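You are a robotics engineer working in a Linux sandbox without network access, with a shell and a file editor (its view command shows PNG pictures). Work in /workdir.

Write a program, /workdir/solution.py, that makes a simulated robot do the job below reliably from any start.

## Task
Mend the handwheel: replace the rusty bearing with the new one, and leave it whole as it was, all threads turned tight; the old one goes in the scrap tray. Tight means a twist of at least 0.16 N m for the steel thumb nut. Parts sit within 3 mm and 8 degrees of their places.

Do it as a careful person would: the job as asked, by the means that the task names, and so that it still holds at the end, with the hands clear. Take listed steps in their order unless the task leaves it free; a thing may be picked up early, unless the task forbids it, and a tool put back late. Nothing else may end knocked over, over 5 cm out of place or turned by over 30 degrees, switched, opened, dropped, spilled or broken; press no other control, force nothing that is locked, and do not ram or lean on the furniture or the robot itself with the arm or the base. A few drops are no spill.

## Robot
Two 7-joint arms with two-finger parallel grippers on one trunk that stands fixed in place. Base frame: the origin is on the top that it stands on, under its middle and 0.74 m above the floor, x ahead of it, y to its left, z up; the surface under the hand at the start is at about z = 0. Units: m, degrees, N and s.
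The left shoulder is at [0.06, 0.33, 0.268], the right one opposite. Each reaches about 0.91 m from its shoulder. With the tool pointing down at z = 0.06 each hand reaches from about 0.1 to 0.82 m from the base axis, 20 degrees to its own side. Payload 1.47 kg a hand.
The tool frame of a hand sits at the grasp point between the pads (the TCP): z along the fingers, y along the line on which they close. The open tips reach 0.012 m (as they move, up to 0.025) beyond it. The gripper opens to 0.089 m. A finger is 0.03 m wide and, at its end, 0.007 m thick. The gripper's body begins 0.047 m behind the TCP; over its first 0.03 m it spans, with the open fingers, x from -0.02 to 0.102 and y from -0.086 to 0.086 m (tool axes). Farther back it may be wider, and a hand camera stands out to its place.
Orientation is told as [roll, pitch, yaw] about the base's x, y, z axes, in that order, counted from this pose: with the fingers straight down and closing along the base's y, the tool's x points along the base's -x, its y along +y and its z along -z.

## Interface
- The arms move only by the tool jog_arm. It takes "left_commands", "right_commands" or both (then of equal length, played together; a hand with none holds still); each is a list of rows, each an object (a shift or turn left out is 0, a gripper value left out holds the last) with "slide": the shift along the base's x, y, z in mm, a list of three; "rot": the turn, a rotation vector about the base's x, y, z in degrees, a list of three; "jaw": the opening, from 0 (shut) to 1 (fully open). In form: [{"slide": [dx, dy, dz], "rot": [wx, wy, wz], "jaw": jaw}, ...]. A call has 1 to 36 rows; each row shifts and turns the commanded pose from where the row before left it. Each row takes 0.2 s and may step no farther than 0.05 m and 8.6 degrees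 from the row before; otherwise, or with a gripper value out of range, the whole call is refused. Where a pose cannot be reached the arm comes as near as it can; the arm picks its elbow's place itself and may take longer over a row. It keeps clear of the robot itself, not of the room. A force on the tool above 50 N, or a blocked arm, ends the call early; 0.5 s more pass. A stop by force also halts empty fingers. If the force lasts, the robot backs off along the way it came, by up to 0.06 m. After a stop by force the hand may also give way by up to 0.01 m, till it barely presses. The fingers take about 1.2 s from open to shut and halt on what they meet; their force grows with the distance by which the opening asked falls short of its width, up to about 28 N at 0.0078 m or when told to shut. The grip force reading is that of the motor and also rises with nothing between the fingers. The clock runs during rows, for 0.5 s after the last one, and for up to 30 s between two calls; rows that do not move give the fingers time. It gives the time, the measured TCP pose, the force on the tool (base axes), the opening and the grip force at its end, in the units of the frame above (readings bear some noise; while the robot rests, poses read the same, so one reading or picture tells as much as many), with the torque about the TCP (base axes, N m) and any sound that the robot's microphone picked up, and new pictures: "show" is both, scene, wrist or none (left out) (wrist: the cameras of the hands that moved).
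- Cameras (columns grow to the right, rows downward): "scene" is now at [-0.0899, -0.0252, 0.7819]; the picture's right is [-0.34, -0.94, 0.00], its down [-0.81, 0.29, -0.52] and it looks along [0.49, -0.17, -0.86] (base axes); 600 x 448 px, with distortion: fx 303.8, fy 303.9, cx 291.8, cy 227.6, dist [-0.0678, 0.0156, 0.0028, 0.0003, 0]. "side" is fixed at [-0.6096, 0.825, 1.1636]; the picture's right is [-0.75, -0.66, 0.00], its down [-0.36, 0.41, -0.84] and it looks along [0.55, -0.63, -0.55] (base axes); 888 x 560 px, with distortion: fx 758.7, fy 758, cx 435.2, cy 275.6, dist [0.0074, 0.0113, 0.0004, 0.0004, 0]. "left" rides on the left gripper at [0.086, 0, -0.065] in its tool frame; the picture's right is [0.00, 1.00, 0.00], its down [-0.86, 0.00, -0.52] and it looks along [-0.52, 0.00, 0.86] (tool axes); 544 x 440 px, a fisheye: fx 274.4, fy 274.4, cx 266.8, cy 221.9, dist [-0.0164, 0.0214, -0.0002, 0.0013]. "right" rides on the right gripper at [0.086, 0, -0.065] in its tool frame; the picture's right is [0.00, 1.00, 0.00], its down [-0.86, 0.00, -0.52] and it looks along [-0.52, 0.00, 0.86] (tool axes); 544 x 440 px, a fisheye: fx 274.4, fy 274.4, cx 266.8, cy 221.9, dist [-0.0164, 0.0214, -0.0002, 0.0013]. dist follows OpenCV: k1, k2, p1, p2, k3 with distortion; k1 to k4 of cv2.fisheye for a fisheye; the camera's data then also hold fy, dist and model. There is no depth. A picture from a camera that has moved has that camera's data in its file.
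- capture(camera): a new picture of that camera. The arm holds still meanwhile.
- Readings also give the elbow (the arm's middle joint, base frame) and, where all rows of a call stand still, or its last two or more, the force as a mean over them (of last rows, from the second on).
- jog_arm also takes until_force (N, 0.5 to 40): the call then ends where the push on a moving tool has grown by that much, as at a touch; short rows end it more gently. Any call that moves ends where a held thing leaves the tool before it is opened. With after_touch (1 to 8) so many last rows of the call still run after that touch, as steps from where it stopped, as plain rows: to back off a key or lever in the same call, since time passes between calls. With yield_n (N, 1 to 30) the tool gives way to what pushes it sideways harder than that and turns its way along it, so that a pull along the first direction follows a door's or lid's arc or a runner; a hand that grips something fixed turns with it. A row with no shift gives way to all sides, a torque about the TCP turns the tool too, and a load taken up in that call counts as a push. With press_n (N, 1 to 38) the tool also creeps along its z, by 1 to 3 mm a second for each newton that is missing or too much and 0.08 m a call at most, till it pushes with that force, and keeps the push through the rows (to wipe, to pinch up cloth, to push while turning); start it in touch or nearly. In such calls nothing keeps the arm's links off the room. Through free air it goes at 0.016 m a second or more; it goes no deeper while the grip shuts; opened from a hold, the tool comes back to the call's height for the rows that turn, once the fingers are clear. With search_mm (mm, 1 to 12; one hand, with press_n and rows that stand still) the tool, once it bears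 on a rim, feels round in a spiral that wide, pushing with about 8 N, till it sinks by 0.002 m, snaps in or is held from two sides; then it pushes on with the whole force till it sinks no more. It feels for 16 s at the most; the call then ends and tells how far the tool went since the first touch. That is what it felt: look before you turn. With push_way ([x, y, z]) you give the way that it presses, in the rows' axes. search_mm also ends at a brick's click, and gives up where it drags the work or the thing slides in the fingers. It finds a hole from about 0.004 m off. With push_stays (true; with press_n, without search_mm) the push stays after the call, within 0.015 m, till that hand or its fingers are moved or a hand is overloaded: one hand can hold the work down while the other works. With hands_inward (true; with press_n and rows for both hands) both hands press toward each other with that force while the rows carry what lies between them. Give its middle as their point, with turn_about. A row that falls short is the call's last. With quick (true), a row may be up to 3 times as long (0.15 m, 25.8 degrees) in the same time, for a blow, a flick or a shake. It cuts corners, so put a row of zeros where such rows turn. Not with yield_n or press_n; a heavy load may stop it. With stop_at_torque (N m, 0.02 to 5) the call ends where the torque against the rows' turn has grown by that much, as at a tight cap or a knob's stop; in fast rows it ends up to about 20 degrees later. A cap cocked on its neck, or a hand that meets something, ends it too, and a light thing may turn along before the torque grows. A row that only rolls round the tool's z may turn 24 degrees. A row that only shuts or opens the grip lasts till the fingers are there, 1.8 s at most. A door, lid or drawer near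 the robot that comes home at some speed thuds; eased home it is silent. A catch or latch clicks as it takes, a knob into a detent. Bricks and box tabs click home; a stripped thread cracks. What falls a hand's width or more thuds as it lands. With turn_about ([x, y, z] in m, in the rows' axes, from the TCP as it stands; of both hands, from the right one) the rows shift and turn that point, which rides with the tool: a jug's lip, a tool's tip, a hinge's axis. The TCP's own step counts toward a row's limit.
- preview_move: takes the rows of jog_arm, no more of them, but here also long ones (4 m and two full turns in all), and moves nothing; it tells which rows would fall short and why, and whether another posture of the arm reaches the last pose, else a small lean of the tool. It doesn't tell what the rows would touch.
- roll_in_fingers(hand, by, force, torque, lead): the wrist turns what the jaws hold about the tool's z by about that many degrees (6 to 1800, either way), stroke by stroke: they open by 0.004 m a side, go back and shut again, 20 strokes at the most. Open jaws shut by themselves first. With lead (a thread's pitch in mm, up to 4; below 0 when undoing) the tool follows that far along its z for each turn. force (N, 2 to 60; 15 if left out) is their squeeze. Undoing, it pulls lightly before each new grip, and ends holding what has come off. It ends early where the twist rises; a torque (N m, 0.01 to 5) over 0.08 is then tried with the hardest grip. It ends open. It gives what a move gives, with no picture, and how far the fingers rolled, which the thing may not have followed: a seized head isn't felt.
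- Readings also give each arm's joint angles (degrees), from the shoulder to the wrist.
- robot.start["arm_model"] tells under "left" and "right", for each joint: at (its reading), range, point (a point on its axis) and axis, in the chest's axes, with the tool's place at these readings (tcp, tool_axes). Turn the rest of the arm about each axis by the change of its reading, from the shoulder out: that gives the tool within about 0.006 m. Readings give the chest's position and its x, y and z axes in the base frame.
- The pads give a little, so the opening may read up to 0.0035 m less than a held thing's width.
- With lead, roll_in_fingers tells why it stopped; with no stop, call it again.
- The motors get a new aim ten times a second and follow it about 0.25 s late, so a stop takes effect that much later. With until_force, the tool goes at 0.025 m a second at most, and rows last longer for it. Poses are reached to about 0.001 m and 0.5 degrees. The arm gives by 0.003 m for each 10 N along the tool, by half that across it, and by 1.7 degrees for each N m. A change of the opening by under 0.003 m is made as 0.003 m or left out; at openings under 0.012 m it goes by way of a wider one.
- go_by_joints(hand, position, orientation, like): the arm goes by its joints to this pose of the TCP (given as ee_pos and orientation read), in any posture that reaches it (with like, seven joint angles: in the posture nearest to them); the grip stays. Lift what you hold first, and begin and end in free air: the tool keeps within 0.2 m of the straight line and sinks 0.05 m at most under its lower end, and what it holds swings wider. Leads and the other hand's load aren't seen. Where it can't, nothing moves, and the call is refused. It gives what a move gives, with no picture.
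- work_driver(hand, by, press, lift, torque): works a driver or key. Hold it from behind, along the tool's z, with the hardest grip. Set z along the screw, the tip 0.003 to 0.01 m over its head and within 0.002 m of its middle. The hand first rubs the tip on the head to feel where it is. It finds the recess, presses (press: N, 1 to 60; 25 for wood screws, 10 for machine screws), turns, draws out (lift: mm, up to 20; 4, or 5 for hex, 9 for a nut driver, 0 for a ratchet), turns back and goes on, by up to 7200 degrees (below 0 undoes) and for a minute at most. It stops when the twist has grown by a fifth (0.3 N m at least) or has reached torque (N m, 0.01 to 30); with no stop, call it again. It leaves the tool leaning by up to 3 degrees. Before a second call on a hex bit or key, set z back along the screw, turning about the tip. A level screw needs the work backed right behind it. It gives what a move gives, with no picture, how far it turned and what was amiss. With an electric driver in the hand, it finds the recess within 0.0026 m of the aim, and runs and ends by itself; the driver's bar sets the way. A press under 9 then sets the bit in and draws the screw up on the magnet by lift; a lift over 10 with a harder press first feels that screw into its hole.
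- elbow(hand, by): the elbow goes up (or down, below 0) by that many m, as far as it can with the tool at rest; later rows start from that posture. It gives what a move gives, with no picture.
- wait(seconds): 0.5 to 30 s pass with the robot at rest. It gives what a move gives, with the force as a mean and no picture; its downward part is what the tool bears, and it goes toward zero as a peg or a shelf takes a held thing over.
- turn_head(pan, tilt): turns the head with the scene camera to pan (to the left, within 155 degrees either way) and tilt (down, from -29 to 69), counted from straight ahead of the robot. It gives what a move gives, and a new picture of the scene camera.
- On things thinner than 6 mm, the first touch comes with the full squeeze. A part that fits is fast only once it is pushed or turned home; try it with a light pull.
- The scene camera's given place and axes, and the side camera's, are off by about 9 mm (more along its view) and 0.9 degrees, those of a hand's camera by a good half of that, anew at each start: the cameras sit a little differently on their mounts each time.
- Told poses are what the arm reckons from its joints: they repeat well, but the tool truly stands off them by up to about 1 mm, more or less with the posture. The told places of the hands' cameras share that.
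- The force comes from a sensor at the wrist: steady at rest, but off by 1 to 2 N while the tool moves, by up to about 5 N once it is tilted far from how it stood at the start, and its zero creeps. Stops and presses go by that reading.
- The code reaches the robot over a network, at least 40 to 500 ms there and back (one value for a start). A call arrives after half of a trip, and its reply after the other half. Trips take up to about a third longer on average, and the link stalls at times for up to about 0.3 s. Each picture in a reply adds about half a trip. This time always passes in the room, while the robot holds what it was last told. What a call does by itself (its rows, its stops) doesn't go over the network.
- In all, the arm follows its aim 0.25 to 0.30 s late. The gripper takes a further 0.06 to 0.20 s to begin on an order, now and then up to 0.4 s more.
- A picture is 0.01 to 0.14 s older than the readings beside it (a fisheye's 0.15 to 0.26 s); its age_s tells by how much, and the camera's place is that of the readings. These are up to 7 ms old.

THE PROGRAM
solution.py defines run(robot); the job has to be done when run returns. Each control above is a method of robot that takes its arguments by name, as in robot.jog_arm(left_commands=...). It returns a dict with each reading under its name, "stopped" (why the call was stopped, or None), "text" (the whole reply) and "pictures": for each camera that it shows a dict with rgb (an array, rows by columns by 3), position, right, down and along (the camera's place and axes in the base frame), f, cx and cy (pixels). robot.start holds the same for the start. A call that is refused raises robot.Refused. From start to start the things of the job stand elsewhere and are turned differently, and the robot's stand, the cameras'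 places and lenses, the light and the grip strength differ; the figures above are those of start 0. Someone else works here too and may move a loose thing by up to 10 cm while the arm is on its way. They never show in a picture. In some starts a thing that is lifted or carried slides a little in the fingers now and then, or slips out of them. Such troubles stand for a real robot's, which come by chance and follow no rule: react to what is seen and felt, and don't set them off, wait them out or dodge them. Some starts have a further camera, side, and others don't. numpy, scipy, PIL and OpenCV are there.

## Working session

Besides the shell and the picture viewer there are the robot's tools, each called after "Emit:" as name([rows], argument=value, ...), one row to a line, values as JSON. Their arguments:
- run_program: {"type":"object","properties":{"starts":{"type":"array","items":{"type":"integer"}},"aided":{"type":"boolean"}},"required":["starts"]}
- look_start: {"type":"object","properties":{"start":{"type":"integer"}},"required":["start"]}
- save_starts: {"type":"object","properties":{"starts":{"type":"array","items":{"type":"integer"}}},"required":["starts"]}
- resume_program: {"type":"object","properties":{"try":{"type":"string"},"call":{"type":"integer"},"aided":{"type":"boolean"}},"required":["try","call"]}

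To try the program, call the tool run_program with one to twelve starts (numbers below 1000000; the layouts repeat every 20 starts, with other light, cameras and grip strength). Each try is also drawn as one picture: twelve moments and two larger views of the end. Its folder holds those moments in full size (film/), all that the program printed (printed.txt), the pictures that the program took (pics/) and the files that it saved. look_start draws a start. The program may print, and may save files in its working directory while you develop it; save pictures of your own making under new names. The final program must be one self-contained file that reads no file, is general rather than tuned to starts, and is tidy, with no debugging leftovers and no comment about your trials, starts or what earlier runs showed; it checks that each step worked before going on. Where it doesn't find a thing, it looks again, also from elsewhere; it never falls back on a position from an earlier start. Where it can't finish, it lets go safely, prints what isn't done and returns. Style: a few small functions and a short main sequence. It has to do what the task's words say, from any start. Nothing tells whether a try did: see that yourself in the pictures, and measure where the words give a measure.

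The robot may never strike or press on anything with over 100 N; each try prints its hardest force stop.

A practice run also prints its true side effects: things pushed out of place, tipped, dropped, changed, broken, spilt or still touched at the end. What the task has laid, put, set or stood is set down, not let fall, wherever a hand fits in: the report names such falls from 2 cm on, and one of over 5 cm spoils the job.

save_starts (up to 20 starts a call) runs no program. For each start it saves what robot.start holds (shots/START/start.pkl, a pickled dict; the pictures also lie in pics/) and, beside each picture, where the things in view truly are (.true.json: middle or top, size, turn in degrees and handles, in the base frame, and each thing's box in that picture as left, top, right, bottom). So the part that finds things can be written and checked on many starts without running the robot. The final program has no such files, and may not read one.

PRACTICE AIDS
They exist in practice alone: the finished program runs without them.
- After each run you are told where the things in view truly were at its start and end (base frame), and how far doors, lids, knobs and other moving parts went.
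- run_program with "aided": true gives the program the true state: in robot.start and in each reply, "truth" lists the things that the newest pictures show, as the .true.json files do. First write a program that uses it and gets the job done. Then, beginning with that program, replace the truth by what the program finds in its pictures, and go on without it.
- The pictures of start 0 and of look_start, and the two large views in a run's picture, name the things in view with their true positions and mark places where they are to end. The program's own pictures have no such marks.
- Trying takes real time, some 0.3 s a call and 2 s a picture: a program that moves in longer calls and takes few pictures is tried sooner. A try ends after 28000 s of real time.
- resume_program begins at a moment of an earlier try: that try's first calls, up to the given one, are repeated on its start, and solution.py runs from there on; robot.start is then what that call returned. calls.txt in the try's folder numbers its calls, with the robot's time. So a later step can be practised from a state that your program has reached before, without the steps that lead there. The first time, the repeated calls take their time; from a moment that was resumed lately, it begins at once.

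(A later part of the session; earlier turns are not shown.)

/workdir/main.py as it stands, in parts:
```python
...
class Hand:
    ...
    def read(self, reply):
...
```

```bash
cd /workdir && sed -n 740,1100p main.py; echo ------; cat dev.py; echo ------; cat test_flip.py; echo -----; cat lg.sh
```

```text
    def clear_of_stud(self, part):
        return self.axis + (STUD_TOP + 0.012 + part.height) * UP

    def hover(self, grip, part):
        """Come over a loose part and see it from close by, following it if it has been moved."""
        hand, part.upturned = self.hand, False
        for _ in range(10):
            yaws = outward(self.axis) + SWINGS + part.turn - part.first_turn if part is self.dial else None
            yaw = self.plan(grip, part.top, yaws if part.round else [part.turn])[1]
            hand.travel(grip.hand_for(part.top, yaw), yaw, grip.lean)
            if self.sight(part):
                hand.move(grip.hand_for(part.top + 0.04 * UP, yaw), yaw, grip.lean)
                view = self.sight(part)
                if view and part.underside:
                    part.upturned, part.top = view.side_up(part)
                if view:
                    return yaw if part.round else nearest_turn(part.turn, yaw)
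        raise Trouble(f"the {part.name} is not where it seems to be")

    def reach(self, part, lean=0.0, yaws=None):
        """Bring the open fingers round a part."""
        hand, grip = self.hand, Grip.planned(part, lean)
        hand.jog([jaws(part.width + 0.016)])
        if part.mounted:
            yaw = self.plan(grip, part.top, yaws if part.round else [part.turn], on_spindle=True)[1]
            hand.travel(grip.hand_for(part.top, yaw), yaw, lean)
        else:
            yaw = self.hover(grip, part)
        above = self.clear_of_stud(part) if part.mounted else part.top + 0.012 * UP
        hand.move(grip.hand_for(above + part.depth * UP, yaw), yaw, lean)
        place = grip.hand_for(part.top, yaw)
        hand.feel(place + 0.006 * UP, 5, 0.005) or hand.feel(place, 4)
        if hand.place[2] > place[2] + 0.003:
            hand.shun(place, yaw)

    def lift(self, part):
        """Lift the held part, feeling its way if it is on the spindle."""
        hand = self.hand
        if part.mounted:
            clear = self.clear_of_stud(part)
            if all(hand.feel(hand.place + clear - hand.held_top(), 12, 0.005) for _ in range(5)):
                raise Trouble(f"the {part.name} sticks on the spindle")
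            part.mounted = False
        hand.move(np.r_[hand.place[:2], TRAVEL], hand.yaw, hand.lean)

    def pick(self, part):
        """Take a part; one that lies too tight for the right lean is moved to a free spot first."""
        if part is self.nut and part.mounted:
            return self.unscrew(part)
        for lean in dict.fromkeys([part.lean, 0, -20, 30, 45] if part.round else [0]):
            try:
                self.reach(part, lean)
            except NoRoom:
                continue
            self.hand.hold(part)
            if lean != part.lean or part.upturned:
                self.take_afresh(part, "lay upside down" if part.upturned else "had to be moved first")
            if part is self.dial:
                self.read_dial(part)
            return self.lift(part)
        raise NoRoom(f"the hand finds no room round the {part.name}")

    def read_dial(self, dial):
        """See how the held dial is turned; the first reading tells how it has to go back."""
        turn = self.hand.look().numerals(dial, dial.top)
        self.hand.grip.twist = turn - self.hand.yaw
        if dial.first_turn is None:
            dial.first_turn = turn

    def lower_onto(self, top, yaw):
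        """Lower the held part till it rests; tells whether it did so with its top at this place."""
        hand = self.hand
        hand.move(hand.grip.hand_for(top + 0.03 * UP, yaw), yaw, hand.grip.lean)
        touched = hand.feel(hand.grip.hand_for(top - 0.005 * UP, yaw), 3, 0.002)
        if hand.held_top()[2] > top[2] + 0.003:
            hand.check_grip()
        return touched and hand.held_top()[2] < top[2] + 0.005

    def park(self, part):
        """Set the held part down on a free bit of the table, the right way up."""
        hand = self.hand
        region = disc(self.axis, 0.32) & (GRID[..., 0] > 0.1) & ~disc(RIGHT_SHOULDER, 0.24) & ~disc(self.tray.top, 0.07)
        spots = GRID[::8, ::8][region[::8, ::8]] + part.height * UP
        for _ in range(3):
            top, yaw = self.plan(hand.grip, spots, leans=ROCK if part.upturned else ())
            hand.travel(hand.grip.hand_for(top, yaw), yaw, hand.grip.lean)
            hand.check_grip()
            if self.lower_onto(top, yaw):
                hand.let_go()
                part.top[2] = part.height
                return part.upturned and self.turn_over(part, yaw)
            hand.fixed[disc(top, part.radius + 0.02)] += 0.03
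        raise Trouble(f"the {part.name} finds no rest on the table")

    def turn_over(self, part, yaw):
        """Give the part under the hand two quarter turns, standing it on its edge in between."""
        hand, foot, part.upturned = self.hand, np.r_[part.top[:2], 0], False
        for height, aside in (part.height / 2, 0.005), (part.radius, -0.008):
            part.top = foot + height * UP
            grip = Grip(part, np.array([aside, 0, tip_reach(part.width) - 0.003]), ROCK[0], 0)
            hand.move(grip.hand_for(part.top + 0.04 * UP, yaw), yaw, grip.lean)
            hand.feel(grip.hand_for(part.top, yaw), 4)
            hand.hold(part)
            for grip.lean in ROCK:
                hand.move(grip.hand_for(foot + 0.045 * UP, yaw), yaw, grip.lean)
            hand.feel(grip.hand_for(foot, yaw), 3, 0.002)
            hand.jog([jaws(hand.part_with().width + 0.016)])
            hand.move(hand.place + 0.04 * UP, yaw, grip.lean)
        hand.move(foot + 0.1 * UP, yaw, 0)

    def scrap(self, part):
        """Set the held part down in the tray."""
        hand, tray = self.hand, self.tray
        for _ in range(3):
            top, yaw = self.plan(hand.grip, np.r_[tray.top[:2], TRAY_FLOOR + part.height])
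            hand.travel(hand.grip.hand_for(top, yaw), yaw, hand.grip.lean)
            if hand.check_grip().match(tray, tray.top) > 0.2 and self.lower_onto(top, yaw):
                hand.let_go()
                return self.check_scrapped(part)
            self.search(tray)
        raise Trouble(f"the {part.name} does not go into the tray")

    def check_scrapped(self, part):
        views = [self.hand.look()]
        self.search(self.tray, views=views)
        self.search(part, TRAY_FLOOR + part.height, views)
        if not self.in_tray(part):
            raise Mishap(f"the {part.name} lies outside the tray")

    def in_tray(self, part):
        return np.all(abs((part.top - self.tray.top) @ heading(self.tray.turn))[:2] < [0.04, 0.03])

    def thread_over(self, part, top, yaw, force):
        """Slide the held part down the spindle till its top is at this place; tells whether it got there."""
        hand = self.hand
        hand.travel(hand.grip.hand_for(top, yaw), yaw, hand.grip.lean)
        for drop in 0, 0.006:
            hand.check_grip()
            hand.move(hand.grip.hand_for(self.clear_of_stud(part) - drop * UP, yaw), yaw, hand.grip.lean)
        part.mounted = True
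        for search in {}, {"search_mm": 4}, {}, {"search_mm": 4}, {}:
            hand.feel(hand.place + top - 0.005 * UP - hand.held_top(), force)
            if hand.held_top()[2] < top[2] + 0.004:
                return True
            hand.jog([{}] * 3, press_n=8, push_way=[0, 0, -1], **search)
        return False

    def take_afresh(self, part, why):
        """Set the held part down, so that it can be taken with a new grip."""
        self.lift(part)
        self.park(part)
        raise Mishap(f"the {part.name} {why}")

    def mount(self, part):
        """Put the held part on its seat."""
        hand, top = self.hand, self.axis + part.seat * UP
        keyed = [part.first_turn - hand.grip.twist] if part.keyed else None
        if not self.thread_over(part, top, self.plan(hand.grip, top, keyed, on_spindle=True)[1], 7):
            self.take_afresh(part, "did not go onto its seat")
        hand.let_go()
        part.top = top

    def nut_is_threaded(self):
        """Try the held nut with a light pull."""
        hand, before = self.hand, self.hand.place[2]
        hand.jog([rise(0.003), {}])
        if hand.place[2] > before + 0.001:
            return False
        hand.jog([rise(-0.003)])
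        return True

    def unscrew(self, nut):
        hand, lead = self.hand, LEAD * STROKE / 360
        self.reach(nut, yaws=[outward(self.axis) - STROKE / 2])
        for _ in range(20):
            nut.top = hand.place + hand.axes @ Grip.planned(nut).point
            hand.hold(nut)
            hand.jog([rise(lead)] + roll(STROKE))
            if not self.nut_is_threaded():
                return self.lift(nut)
            hand.grip = None
            hand.jog([jaws(nut.width + 0.012)] + roll(-STROKE))
        raise Trouble("the nut does not come off")

    def start_nut(self, nut):
        """Put the held nut on the stud and turn it till its thread has caught."""
        top, lead = self.axis + (STUD_TOP - 0.003 + nut.height) * UP, LEAD * STROKE / 360
        if self.thread_over(nut, top, outward(self.axis) + STROKE / 2, 3):
            self.hand.jog([rise(-0.0015)] + roll(-STROKE, 15) + [rise(0.0015 - lead)], stop_at_torque=0.1)
            if self.nut_is_threaded():
                return
        self.take_afresh(nut, "did not catch the thread")

    def tighten(self, nut):
        """Run the nut down, then turn it on in small steps till the wrist feels it tight."""
        hand, middle, seated = self.hand, outward(self.axis), False
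        top, hand.grip = np.r_[self.axis[:2], hand.held_top()[2]], None
        hand.jog([jaws(nut.width + 0.012)])
        hand.move(Grip.planned(nut).hand_for(top, 0), hand.yaw, 0)
        for _ in range(20):
            hand.jog([jaws(nut.width + 0.012)] + roll(middle + (60 if seated else STROKE / 2) - hand.yaw) + [{}])
            slack = hand.torque
            hand.jog([jaws(0)])
            if not seated:
                seated = hand.jog([rise(-LEAD * STROKE / 360)] + roll(-STROKE, 15), stop_at_torque=0.08)
                continue
            for _ in range(25):
                hand.jog(roll(-4) + [{}])
                if hand.torque - slack > TIGHT:
                    return hand.jog([jaws(nut.width + 0.012)])
            seated = False
        raise Trouble("the nut does not get tight")

    def carry(self, part, deliver):
        """Take a part and deliver it; if it gets away, find it and take it again."""
        misses = 0
        for _ in range(10):
            try:
                if not self.hand.grip:
                    self.pick(part)
                return deliver(part)
            except (Mishap, NoRoom) as trouble:
                misses = misses + 1 if isinstance(trouble, Missed) else 0
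                loose = part.round and not part.mounted and not self.hand.grip
                if isinstance(trouble, NoRoom) and not loose:
                    raise
                print(f"Trying again: {trouble}.")
                if loose and (isinstance(trouble, NoRoom) or misses > 1):
                    self.free(part)
                if not self.hand.grip:
                    self.recover(part)
        raise Trouble(f"the {part.name} keeps getting away")

    def recover(self, part):
        """Find a part that has got away: it is on the spindle or on the table."""
        self.hand.jog([jaws(part.width + 0.016)])
        on_spindle = self.feel_on_spindle if part.round else self.see_on_spindle
        part.mounted = apart(part.top, self.axis) < 0.03 and on_spindle(part)
        if not part.mounted:
            self.search(part)

    def inspect(self):
        """Check that the nut is right down and the wheel turned as it was."""
        for part, on_spindle in (self.nut, self.feel_on_spindle), (self.wheel, self.see_on_spindle):
            if not on_spindle(part) or part.top[2] > part.seat:
                raise Trouble(f"the {part.name} is not on its seat")
        if abs(self.wheel.turn - self.wheel.first_turn) > 8:
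            raise Trouble("the wheel is not turned as it was")

    def finish(self):
        """Leave whatever is held in a safe place and take the hand away."""
        hand = self.hand
        if hand.grip and not hand.grip.part.mounted:
            self.park(hand.grip.part)
        hand.grip = None
        hand.jog([jaws(hand.gap + 0.012)])
        hand.move(np.r_[hand.place[:2], OVERHEAD], hand.yaw, hand.lean)


def run(robot):
    job = Job(robot)
    stack = [job.washer, job.wheel, job.dial, job.collar]
    steps = [("raise the right arm", raise_right_arm, robot), ("survey the bench", job.survey),
             *((f"take off the {part.name}", job.carry, part, job.park) for part in [job.nut, *stack]),
             ("scrap the rusty bearing", job.carry, job.rusty, job.scrap),
             *((f"put on the {part.name}", job.carry, part, job.mount) for part in [job.new, *stack[::-1]]),
             ("start the nut", job.carry, job.nut, job.start_nut), ("tighten the nut", job.tighten, job.nut),
             ("inspect the handwheel", job.inspect)]
    try:
        while steps:
            _, action, *arguments = steps[0]
            action(*arguments)
            steps.pop(0)
    except Exception as trouble:
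        print(f"Stopped: {trouble}. Not done: {', '.join(step[0] for step in steps)}.")
    try:
        job.finish()
    except (Trouble, robot.Refused) as trouble:
        print(f"The hand could not be taken clear: {trouble}.")
------


# ======== development hooks
import pickle, time, traceback
np.set_printoptions(precision=4, suppress=True, linewidth=250)
LOG = open('log.txt', 'w'); _print = print
def print(*a):
    _print(*a, file=LOG, flush=True)
    if not str(a[0]).startswith((' ', '==')): _print(*a)
REC = []; TRUTH = [None]; NAMES = {'nut':'steel thumb nut','washer':'brass washer','wheel':'red handwheel','dial':'graduated dial','collar':'black collar','tray':'scrap tray'}
def _tru(name, truth=None):
    for t in (truth if truth is not None else TRUTH[0]) or []:
        if t['name'] == NAMES.get(name, name) and 'centre' in t: return t
def _ts(name, truth=None):
    t = _tru(name, truth); return 'TRUE %s yaw %s tilt %s z %s' % (t['centre'], t['yaw'], t['tilt'], t['foot_top_z']) if t else ''
class Spy:
    def __init__(s, robot): s.r = robot; s.start = robot.start; s.Refused = robot.Refused; s.n = 0
    def __getattr__(s, name):
        def call(**kw):
            r = getattr(s.r, name)(**kw); s.n += 1
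            if name == 'capture':
                TRUTH[0] = r.get('truth'); r['pictures']['left']['truth'] = r.get('truth'); r['pictures']['left']['n'] = s.n
            elif name == 'preview_move':
                if 'every row' not in r['text']: print('  #%d preview %s' % (s.n, r['text'][:300].replace('\n', ' ')))
            else:
                rows = kw.get('left_commands', []); opt = ' '.join('%s=%s' % (k, v) for k, v in kw.items() if k not in ('left_commands', 'push_way', 'position', 'orientation', 'like', 'hand'))
                extra = [l for l in r['text'].split('\n') if not l.startswith(('t:', 'left_', 'right_', 'chest', 'head', 'truth', 'left joints', 'right joints'))]
                print('  #%d %.0fs %s%d %s%s p%s o%s F%s M%s g%.4f J%s %s' % (s.n, r['t'], name[:3], len(rows), opt, ''.join(' jaw%.3f' % (q['jaw'] * .089) for q in rows if 'jaw' in q), r['left_ee_pos'], r['left_orientation'], r['left_force'], r['left_moment'], r['left_finger_gap'], [round(q) for q in r['left_joint angles']], ' '.join(extra).replace('the force on the tool changed by as much as was asked', 'TOUCH').replace('; the commanded pose is now the measured one', '')[:260]))
            return r
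        return call
def _wrap(cls, name, after):
    f = getattr(cls, name)
    def g(self, *a, **k):
        return after(f, self, *a, **k)
    setattr(cls, name, g)
def _locate(f, v, thing, top, turn):
    r = f(v, thing, top, turn); print(' LOCATE', thing.name, '#%d' % v.picture['n'], top, '->', r[1], '%.1f m%.2f' % (r[2], r[0]), _ts(thing.name, v.picture['truth']))
    REC.append(dict(kind='locate', name=thing.name, picture=v.picture, mount=v.mount, top=top, turn=turn, result=r)); return r
def _inhand(h, g, before):
    t = _tru(g.part.name)
    if not t: return ''
    mid = before[0] + attitude(0, before[1]).T @ [0, 0, -g.part.height / 2 if g.part.round else 0.0172]
    d = ((t['centre'] - h.place) @ h.axes - mid) * 1000
    return 'OFF %s%s' % (d.round(1), ' BIG' if np.linalg.norm(d) > 2 or t['tilt'] > 2 else '')
def _check(f, h):
    g = h.grip; before = (g.point.copy(), g.lean); v = f(h); ft = (FIT[0][0] - h.place) @ h.axes
    print(' GRIP', g.part.name, '#%d' % v.picture['n'], 'point', (before[0] * 1000).round(1), 'fit', (ft * 1000).round(1), round(FIT[0][1], 1), 'SLID' if np.linalg.norm(before[0] - g.point) > 0.002 else '', 'lean %.1f -> %.1f' % (before[1], g.lean), 'm%.2f' % v.match(g.part, h.held_top()), 'top', h.held_top(), _ts(g.part.name), _inhand(h, g, before))
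    REC.append(dict(kind='grip', name=g.part.name, picture=v.picture, mount=v.mount, place=h.place, axes=h.axes, before=before, after=(g.point.copy(), g.lean))); return v
def _plan(f, j, grip, tops, *a, **k):
    t = time.time(); r = f(j, grip, tops, *a, **k); print(' PLAN', grip.part.name, r[0], 'yaw %.0f swing %.0f' % (r[1], r[1] - outward(r[0])), '%.1fs' % (time.time() - t)); return r
def _say(f, j, *a, **k):
    print('==', f.__name__, *[getattr(x, 'name', '') for x in a]); return f(j, *a, **k)
def _look(f, h):
    v = f(h); REC.append(dict(kind='look', picture=v.picture, mount=v.mount, place=h.place, yaw=h.yaw, lean=h.lean)); return v
FIT = [None]
def _fit(f, v, *a, **k):
    FIT[0] = f(v, *a, **k); return FIT[0]
_wrap(View, 'fit', _fit); _wrap(View, 'locate', _locate); _wrap(Hand, 'check_grip', _check); _wrap(Job, 'plan', _plan); _wrap(Hand, 'look', _look)
for _n in ('search', 'survey', 'reach', 'lift', 'park', 'scrap', 'mount', 'unscrew', 'start_nut', 'tighten', 'recover', 'finish', 'inspect', 'free', 'drag', 'take_afresh'): _wrap(Job, _n, _say)
def _onsp(f, j, part):
    r = f(j, part); print(' ONSPINDLE', part.name, r, part.top, round(float(part.turn - (part.first_turn or 0)), 1), _ts(part.name)); return r
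_wrap(Job, 'see_on_spindle', _onsp); _wrap(Job, 'feel_on_spindle', _onsp)
def _num(f, v, dial, top):
    r = f(v, dial, top); print(' NUMERALS', round(dial.turn, 1), '->', round(r, 1), _ts('dial')); return r
_wrap(View, 'numerals', _num)
_spot = spot
def spot(th, views, bare, region):
    r = _spot(th, views, bare, region); print(' SPOT', th.name, round(r[0], 2), r[1], *{_ts(th.name, v.picture['truth']) for v in views})
    REC.append(dict(kind='spot', name=th.name, ns=[v.picture['n'] for v in views], picture=views[0].picture, region=region, bare=bare, result=r)); return r
_calibrate = calibrate
def calibrate(*a):
    r = _calibrate(*a); print(' CAL', r[0][:3] * 1000, np.degrees(r[0][3:6]), r[0][6], r[1], r[2], _ts('nut')); return r
_run = run
def run(robot):
    try: _run(Spy(robot))
    finally:
        for r in REC:
            p = r['picture']
            if 'rgb' in p: p['png'] = cv2.imencode('.png', p.pop('rgb'))[1]
        pickle.dump(REC, open('rec.pkl', 'wb'))

_finish = Job.finish
_sys = __import__('sys')
def _carry_tb(f):
    def g(*a, **k):
        try: return f(*a, **k)
        except Exception as e:
            if not isinstance(e, Trouble): print('CRASH', traceback.format_exc())
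            raise
    return g
for _n in ('carry', 'survey', 'tighten', 'inspect'): setattr(Job, _n, _carry_tb(getattr(Job, _n)))
_wrap(Hand, 'unwind', lambda f, h: (print('== unwind') if abs(h.joints[2]) > 90 else None, f(h)))
------


# ======== test: turn parts over on purpose, then fetch them
_wrap(Job, 'turn_over', _say)
def _su(f, v, part):
    r = f(v, part); print(' SIDE', part.name, '#%d' % v.picture['n'], r, _ts(part.name)); return r
_wrap(View, 'side_up', _su)
def _flip(job, part):
    def deliver(part):
        yaw = job.plan(job.hand.grip, GRID[::8, ::8][(disc(job.axis, 0.32) & (GRID[..., 0] > 0.1))[::8, ::8]] + part.height * UP, leans=ROCK)
        top, yaw = yaw; hand = job.hand
        hand.travel(hand.grip.hand_for(top, yaw), yaw, hand.grip.lean); hand.check_grip(); job.lower_onto(top, yaw); hand.let_go(); job.turn_over(part, yaw)
    job.carry(part, deliver); job.hand.look(); print('PUT', _ts(part.name))
    job.recover(part); job.carry(part, job.park); job.hand.look(); print('FETCHED', _ts(part.name))
def _run(robot):
    job = Job(robot); raise_right_arm(robot); job.survey()
    try:
        _flip(job, job.nut)
        for part in job.washer, job.wheel: job.carry(part, job.park)
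        _flip(job, job.dial)
    except Trouble as t:
        print('FAILED', t)
-----
#!/bin/bash
# lg.sh run from-pattern nlines
grep -A${3:-30} ${4:+-B$4} -m${5:-1} -e "$2" runs/$1/log.txt | sed 's/ J\[[^]]*\]//; s/stopped in row \([0-9]*\) (left hand): /S\1 /; s/; the commanded pose now lies.*//; s/until_force/uf/' | cut -c1-${W:-200}
```

```bash
cd /workdir && cat main.py dev.py test_flip.py > solution.py && python -c "import ast;ast.parse(open('solution.py').read())" && echo ok
```

```text
ok
```

Emit:
run_program(starts=[48,51,52,43,47,41], aided=true)

```text
start 48: the program ran to its end; ended at 591 s after 342 calls; force stops 0; side effects: none; picture: runs/026_start48/film.png
truly, at the start (base frame, m): new bearing middle [0.357, -0.009, 0.007], turned 178.0 degrees; graduated dial middle [0.282, 0.07, 0.086], turned -90.0 degrees; red handwheel middle [0.282, 0.07, 0.13], turned -90.0 degrees; brass washer middle [0.282, 0.07, 0.125], turned -90.0 degrees; steel thumb nut middle [0.282, 0.07, 0.136], turned -90.0 degrees; rusty bearing middle [0.282, 0.07, 0.057], turned -90.0 degrees; scrap tray top [0.452, -0.12, 0.004], turned 90.0 degrees; handwheel leaflet middle [0.538, 0.188, 0.133], turned -90.0 degrees; scrap tray middle [0.452, -0.12, 0.012], turned -90.0 degrees
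truly, at the end (base frame, m): new bearing middle [0.357, -0.009, 0.007], turned 178.0 degrees; black collar middle [0.282, 0.07, 0.07], turned -90.0 degrees; graduated dial middle [0.161, 0.029, 0.01], turned 111.0 degrees; red handwheel middle [0.32, 0.27, 0.034], turned -177.0 degrees; brass washer middle [0.179, -0.069, 0.003], turned 127.0 degrees; steel thumb nut middle [0.281, -0.113, 0.009], turned -150.0 degrees; rusty bearing middle [0.282, 0.07, 0.057], turned -90.0 degrees; scrap tray top [0.452, -0.12, 0.004], turned 90.0 degrees; scrap tray middle [0.452, -0.12, 0.012], turned -90.0 degrees; handwheel leaflet middle [0.551, 0.187, 0.133], turned -87.0 degrees
PUT TRUE [0.22, -0.091, 0.009] yaw 96.0 tilt 180 z [0.0, 0.017]
Trying again: the nut lay upside down.
FETCHED TRUE [0.28, -0.111, 0.009] yaw -153.0 tilt 0 z [0.0, 0.017]
PUT 
Trying again: the dial lay upside down.
FETCHED TRUE [0.161, 0.029, 0.01] yaw 111.0 tilt 0 z [0.0, 0.02]

start 51: the program ran to its end; ended at 348 s after 173 calls; force stops 0; side effects: none; picture: runs/026_start51/film.png
truly, at the start (base frame, m): new bearing middle [0.282, 0.021, 0.007], turned 25.0 degrees; black collar middle [0.182, 0.07, 0.07], turned -90.0 degrees; graduated dial middle [0.182, 0.07, 0.086], turned -90.0 degrees; red handwheel middle [0.182, 0.07, 0.13], turned -90.0 degrees; brass washer middle [0.182, 0.07, 0.125], turned -90.0 degrees; steel thumb nut middle [0.182, 0.07, 0.136], turned -90.0 degrees; rusty bearing middle [0.182, 0.07, 0.057], turned -90.0 degrees; scrap tray top [0.251, -0.101, 0.004], turned -76.0 degrees; handwheel leaflet middle [0.471, 0.053, 0.133], turned -76.0 degrees; scrap tray middle [0.251, -0.101, 0.012], turned 104.0 degrees
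truly, at the end (base frame, m): 
PUT 
Trying again: the hand did not get to [ 0.322 -0.158  0.05 ].
Trying again: the hand did not get to [ 0.125 -0.091  0.21 ].
FETCHED 
FAILED the hand finds no room round the washer

start 52: the program ran to its end; ended at 763 s after 388 calls; force stops 0; side effects: none; picture: runs/026_start52/film.png
truly, at the start (base frame, m): new bearing middle [0.037, -0.175, 0.007], turned -126.0 degrees; black collar middle [0.132, 0.02, 0.07], turned -90.0 degrees; graduated dial middle [0.132, 0.02, 0.086], turned -90.0 degrees; red handwheel middle [0.132, 0.02, 0.13], turned -90.0 degrees; brass washer middle [0.132, 0.02, 0.125], turned -90.0 degrees; steel thumb nut middle [0.132, 0.02, 0.136], turned -90.0 degrees; rusty bearing middle [0.132, 0.02, 0.057], turned -90.0 degrees; scrap tray top [0.302, -0.17, 0.004], turned 90.0 degrees; handwheel leaflet middle [0.474, 0.006, 0.133], turned -87.0 degrees; scrap tray middle [0.302, -0.17, 0.012], turned -90.0 degrees
truly, at the end (base frame, m): new bearing middle [0.037, -0.175, 0.007], turned -126.0 degrees; black collar middle [0.132, 0.02, 0.07], turned -90.0 degrees; graduated dial middle [0.2, -0.091, 0.01], turned 63.0 degrees; red handwheel middle [0.3, 0.288, 0.034], turned -24.0 degrees; brass washer middle [0.28, 0.089, 0.003], turned -150.0 degrees; steel thumb nut middle [0.279, -0.03, 0.009], turned -104.0 degrees; rusty bearing middle [0.132, 0.02, 0.057], turned -90.0 degrees; scrap tray top [0.302, -0.17, 0.004], turned 90.0 degrees; scrap tray middle [0.302, -0.17, 0.012], turned -90.0 degrees; handwheel leaflet middle [0.474, 0.006, 0.133], turned -87.0 degrees
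PUT TRUE [0.28, 0.189, 0.009] yaw 147.0 tilt 180 z [0.0, 0.017]
Trying again: the nut lay upside down.
FETCHED TRUE [0.279, -0.03, 0.009] yaw -104.0 tilt 0 z [0.0, 0.017]
Trying again: the fingers missed the dial.
Trying again: the dial slipped out of the fingers.
PUT TRUE [0.24, 0.049, 0.01] yaw -42.0 tilt 180 z [0.0, 0.02]
Trying again: the dial lay upside down.
FETCHED TRUE [0.2, -0.091, 0.01] yaw 63.0 tilt 0 z [0.0, 0.02]

start 43: the program ran to its end; ended at 725 s after 388 calls; force stops 0; side effects: none; picture: runs/026_start43/film.png
truly, at the start (base frame, m): new bearing middle [0.267, 0.02, 0.007], turned -111.0 degrees; graduated dial middle [0.232, 0.12, 0.086], turned -90.0 degrees; red handwheel middle [0.232, 0.12, 0.13], turned -90.0 degrees; brass washer middle [0.232, 0.12, 0.125], turned -90.0 degrees; steel thumb nut middle [0.232, 0.12, 0.136], turned -90.0 degrees; rusty bearing middle [0.232, 0.12, 0.057], turned -90.0 degrees; scrap tray top [0.171, -0.125, 0.004], turned -2.0 degrees; handwheel leaflet middle [0.473, 0.061, 0.133], turned -95.0 degrees; scrap tray middle [0.171, -0.125, 0.012], turned 178.0 degrees
truly, at the end (base frame, m): new bearing middle [0.267, 0.02, 0.007], turned -111.0 degrees; black collar middle [0.232, 0.12, 0.07], turned -90.0 degrees; graduated dial middle [0.14, 0.03, 0.01], turned -54.0 degrees; red handwheel middle [0.364, 0.412, 0.034], turned 103.0 degrees; brass washer middle [0.281, -0.071, 0.003], turned 117.0 degrees; steel thumb nut middle [0.2, -0.029, 0.009], turned -69.0 degrees; rusty bearing middle [0.232, 0.12, 0.057], turned -90.0 degrees; scrap tray top [0.171, -0.125, 0.004], turned -2.0 degrees; scrap tray middle [0.171, -0.125, 0.012], turned 178.0 degrees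; handwheel leaflet middle [0.473, 0.061, 0.133], turned -95.0 degrees
PUT TRUE [0.32, 0.33, 0.009] yaw 180.0 tilt 180 z [0.0, 0.017]
Trying again: the fingers missed the nut.
Trying again: the nut slipped out of the fingers.
Trying again: the nut lay upside down.
FETCHED TRUE [0.2, -0.029, 0.009] yaw -69.0 tilt 0 z [0.0, 0.017]
PUT TRUE [0.302, 0.229, 0.01] yaw 143.0 tilt 180 z [0.0, 0.02]
Trying again: the dial lay upside down.
FETCHED TRUE [0.14, 0.03, 0.01] yaw -54.0 tilt 0 z [0.0, 0.02]

start 47: the program ran to its end; ended at 747 s after 448 calls; force stops 0; side effects: none; picture: runs/026_start47/film.png
truly, at the start (base frame, m): new bearing middle [0.218, -0.161, 0.007], turned -73.0 degrees; graduated dial middle [0.232, 0.12, 0.086], turned -90.0 degrees; red handwheel middle [0.232, 0.12, 0.13], turned -90.0 degrees; brass washer middle [0.232, 0.12, 0.125], turned -90.0 degrees; steel thumb nut middle [0.232, 0.12, 0.136], turned -90.0 degrees; rusty bearing middle [0.232, 0.12, 0.057], turned -90.0 degrees; scrap tray top [0.402, -0.07, 0.004], turned 90.0 degrees; handwheel leaflet middle [0.524, 0.23, 0.133], turned -102.0 degrees; scrap tray middle [0.402, -0.07, 0.012], turned -90.0 degrees
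truly, at the end (base frame, m): new bearing middle [0.218, -0.161, 0.007], turned -73.0 degrees; black collar middle [0.232, 0.12, 0.07], turned -90.0 degrees; graduated dial middle [0.141, 0.011, 0.01], turned -53.0 degrees; red handwheel middle [0.319, 0.291, 0.034], turned -174.0 degrees; brass washer middle [0.28, -0.069, 0.003], turned -100.0 degrees; steel thumb nut middle [0.2, -0.049, 0.009], turned -130.0 degrees; rusty bearing middle [0.232, 0.12, 0.057], turned -90.0 degrees; scrap tray top [0.402, -0.07, 0.004], turned 90.0 degrees; scrap tray middle [0.402, -0.07, 0.012], turned -90.0 degrees
Trying again: the nut slipped out of the fingers.
Trying again: the nut slipped out of the fingers.
Trying again: the nut lay upside down.
PUT 
Trying again: the nut lay upside down.
FETCHED TRUE [0.2, -0.049, 0.009] yaw -130.0 tilt 0 z [0.0, 0.017]
PUT TRUE [0.301, -0.009, 0.01] yaw 123.0 tilt 180 z [0.0, 0.02]
Trying again: the dial lay upside down.
FETCHED TRUE [0.141, 0.011, 0.01] yaw -53.0 tilt 0 z [0.0, 0.02]

start 41: the program ran to its end; ended at 583 s after 337 calls; force stops 0; side effects: none; picture: runs/026_start41/film.png
truly, at the start (base frame, m): new bearing middle [0.222, -0.288, 0.007], turned -160.0 degrees; graduated dial middle [0.232, -0.08, 0.086], turned -90.0 degrees; red handwheel middle [0.232, -0.08, 0.13], turned -90.0 degrees; brass washer middle [0.232, -0.08, 0.125], turned -90.0 degrees; steel thumb nut middle [0.232, -0.08, 0.136], turned -90.0 degrees; rusty bearing middle [0.232, -0.08, 0.057], turned -90.0 degrees; scrap tray top [0.402, -0.27, 0.004], turned 90.0 degrees; handwheel leaflet middle [0.583, -0.143, 0.133], turned -93.0 degrees; scrap tray middle [0.402, -0.27, 0.012], turned -90.0 degrees
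truly, at the end (base frame, m): new bearing middle [0.222, -0.288, 0.007], turned -160.0 degrees; black collar middle [0.232, -0.08, 0.07], turned -90.0 degrees; graduated dial middle [0.301, -0.191, 0.01], turned -24.0 degrees; red handwheel middle [0.381, -0.05, 0.034], turned 43.0 degrees; brass washer middle [0.28, 0.111, 0.003], turned -112.0 degrees; steel thumb nut middle [0.358, 0.07, 0.009], turned -144.0 degrees; rusty bearing middle [0.232, -0.08, 0.057], turned -90.0 degrees; scrap tray top [0.402, -0.27, 0.004], turned 90.0 degrees; scrap tray middle [0.402, -0.27, 0.012], turned -90.0 degrees; handwheel leaflet middle [0.583, -0.143, 0.133], turned -93.0 degrees
PUT TRUE [0.399, 0.089, 0.009] yaw 160.0 tilt 180 z [0.0, 0.017]
Trying again: the nut lay upside down.
FETCHED TRUE [0.358, 0.07, 0.009] yaw -144.0 tilt 0 z [0.0, 0.017]
PUT 
Trying again: the dial lay upside down.
FETCHED TRUE [0.301, -0.191, 0.01] yaw -24.0 tilt 0 z [0.0, 0.02]
```

```bash
cd /workdir && grep -n "PLAN\|^==\|Trying\|PUT\|FETCH\|FAILED\|preview" runs/026_start51/log.txt | cut -c1-230 | head -80
```

```text
2:== survey
4:== search wheel 
18:== search tray
23:== search new bearing
28: PLAN rusty bearing [ 0.2489 -0.101   0.044 ] yaw 9 swing -105 9.5s
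31:== search tray
33:== unscrew nut
34:== reach nut
36: PLAN nut [0.1819 0.0703 0.145 ] yaw 5 swing -110 0.7s
89:== lift nut
92: PLAN nut [ 0.34   -0.17    0.0175] yaw 149 swing 30 3.3s
100:== turn_over nut 
118:PUT 
119:== recover nut
121:== search nut
125:== reach nut 
127: PLAN nut [ 0.3403 -0.1726  0.0175] yaw 149 swing 30 0.4s
138:== take_afresh nut 
139:== lift nut
141:== park nut
142: PLAN nut [ 0.34   -0.17    0.0175] yaw 149 swing 30 2.7s
149:== turn_over nut 
156:Trying again: the hand did not get to [ 0.322 -0.158  0.05 ].
157:== park nut
158: PLAN nut [ 0.12   -0.09    0.0175] yaw 173 swing 75 1.7s
163:Trying again: the hand did not get to [ 0.125 -0.091  0.21 ].
164:== park nut
165: PLAN nut [0.28   0.35   0.0175] yaw 200 swing 15 1.2s
173:FETCHED 
174:== reach washer 
176:== unwind
177:  #163 preview left hand would fall short: row 3, 4, 5, 6, 7 (row 3: joint 5, 6 at its end (1 is at the shoulder); short by 0.013 m and 2.0 degrees; no clear posture reaches the last pose from here; it does with the tool turne
178:  #164 preview left hand would fall short: row 5, 6, 7, 8, 9, 10, 11 (row 5: joint 1 at its end (1 is at the shoulder); short by 0.017 m and 0.0 degrees; no clear posture reaches the last pose from here; it does with the tool 
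179:== reach washer 
181:== unwind
182:  #166 preview left hand would fall short: row 3, 4, 5, 6, 7 (row 3: joint 5, 6 at its end (1 is at the shoulder); short by 0.013 m and 2.0 degrees; no clear posture reaches the last pose from here; it does with the tool turne
183:  #167 preview left hand would fall short: row 5, 6, 7, 8, 9, 10, 11 (row 5: joint 1 at its end (1 is at the shoulder); short by 0.017 m and 0.0 degrees; no clear posture reaches the last pose from here; it does with the tool 
184:== reach washer 
186:== unwind
187:  #169 preview left hand would fall short: row 3, 4, 5, 6, 7 (row 3: joint 5, 6 at its end (1 is at the shoulder); short by 0.013 m and 2.0 degrees; no clear posture reaches the last pose from here; it does with the tool turne
188:  #170 preview left hand would fall short: row 5, 6, 7, 8, 9, 10, 11 (row 5: joint 1 at its end (1 is at the shoulder); short by 0.017 m and 0.0 degrees; no clear posture reaches the last pose from here; it does with the tool 
189:== reach washer 
191:== unwind
192:  #172 preview left hand would fall short: row 3, 4, 5, 6, 7 (row 3: joint 5, 6 at its end (1 is at the shoulder); short by 0.013 m and 2.0 degrees; no clear posture reaches the last pose from here; it does with the tool turne
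193:  #173 preview left hand would fall short: row 5, 6, 7, 8, 9, 10, 11 (row 5: joint 1 at its end (1 is at the shoulder); short by 0.017 m and 0.0 degrees; no clear posture reaches the last pose from here; it does with the tool 
194:FAILED the hand finds no room round the washer
```

```bash
cd /workdir && grep -n "PLAN\|^==\|Trying\|PUT\|FETCH\|FAILED\|preview" runs/026_start48/log.txt | cut -c1-200 | head -80
```

```text
2:== survey
4:== search wheel 
18:== search tray
23:== search new bearing
28: PLAN rusty bearing [ 0.4497 -0.118   0.044 ] yaw 206 swing 75 9.7s
31:== search tray
33:== unscrew nut
34:== reach nut
36: PLAN nut [0.2824 0.0704 0.145 ] yaw 21 swing -110 0.5s
89:== lift nut
92: PLAN nut [ 0.22   -0.09    0.0175] yaw -9 swing -120 3.8s
99:== turn_over nut 
117:PUT TRUE [0.22, -0.091, 0.009] yaw 96.0 tilt 180 z [0.0, 0.017]
118:== recover nut
120:== search nut
125:== reach nut 
127: PLAN nut [ 0.2213 -0.0915  0.0175] yaw 111 swing 0 0.3s
139:== take_afresh nut 
140:== lift nut
142:== park nut
143: PLAN nut [ 0.22   -0.09    0.0175] yaw -9 swing -120 3.0s
151:== turn_over nut 
169:Trying again: the nut lay upside down.
170:== recover nut
172:== search nut
177:== reach nut 
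179: PLAN nut [ 0.2211 -0.09    0.0175] yaw 96 swing -15 0.4s
191:== lift nut
193:== park nut
194: PLAN nut [ 0.28   -0.11    0.0175] yaw 117 swing 0 1.4s
202:FETCHED TRUE [0.28, -0.111, 0.009] yaw -153.0 tilt 0 z [0.0, 0.017]
203:== reach washer 
205: PLAN washer [0.2824 0.0704 0.127 ] yaw 176 swing 45 0.3s
211:== lift washer
214:== park washer
215: PLAN washer [ 0.18  -0.07   0.005] yaw 32 swing -75 1.3s
222:== reach wheel 
224: PLAN wheel [0.2824 0.0704 0.1128] yaw -0 swing -131 0.3s
230:== lift wheel
233:== park wheel
234: PLAN wheel [0.32   0.27   0.0168] yaw 272 swing 105 1.2s
241:== reach dial 
243: PLAN dial [0.2824 0.0704 0.096 ] yaw 131 swing 0 0.4s
250:== lift dial
253: PLAN dial [ 0.24 -0.07  0.02] yaw -6 swing -120 2.3s
260:== turn_over dial 
278:PUT 
279:== recover dial
281:== search dial
286:== reach dial 
288: PLAN dial [ 0.2395 -0.0674  0.02  ] yaw -21 swing -135 0.4s
300:== take_afresh dial 
301:== lift dial
303:== park dial
304: PLAN dial [ 0.24 -0.07  0.02] yaw -6 swing -120 1.8s
312:== turn_over dial 
330:Trying again: the dial lay upside down.
331:== recover dial
333:== search dial
338:== reach dial 
340: PLAN dial [ 0.2411 -0.0691  0.02  ] yaw 145 swing 30 0.3s
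353:== lift dial
355:== park dial
356: PLAN dial [0.16 0.03 0.02] yaw 153 swing 45 1.1s
364:FETCHED TRUE [0.161, 0.029, 0.01] yaw 111.0 tilt 0 z [0.0, 0.02]
```

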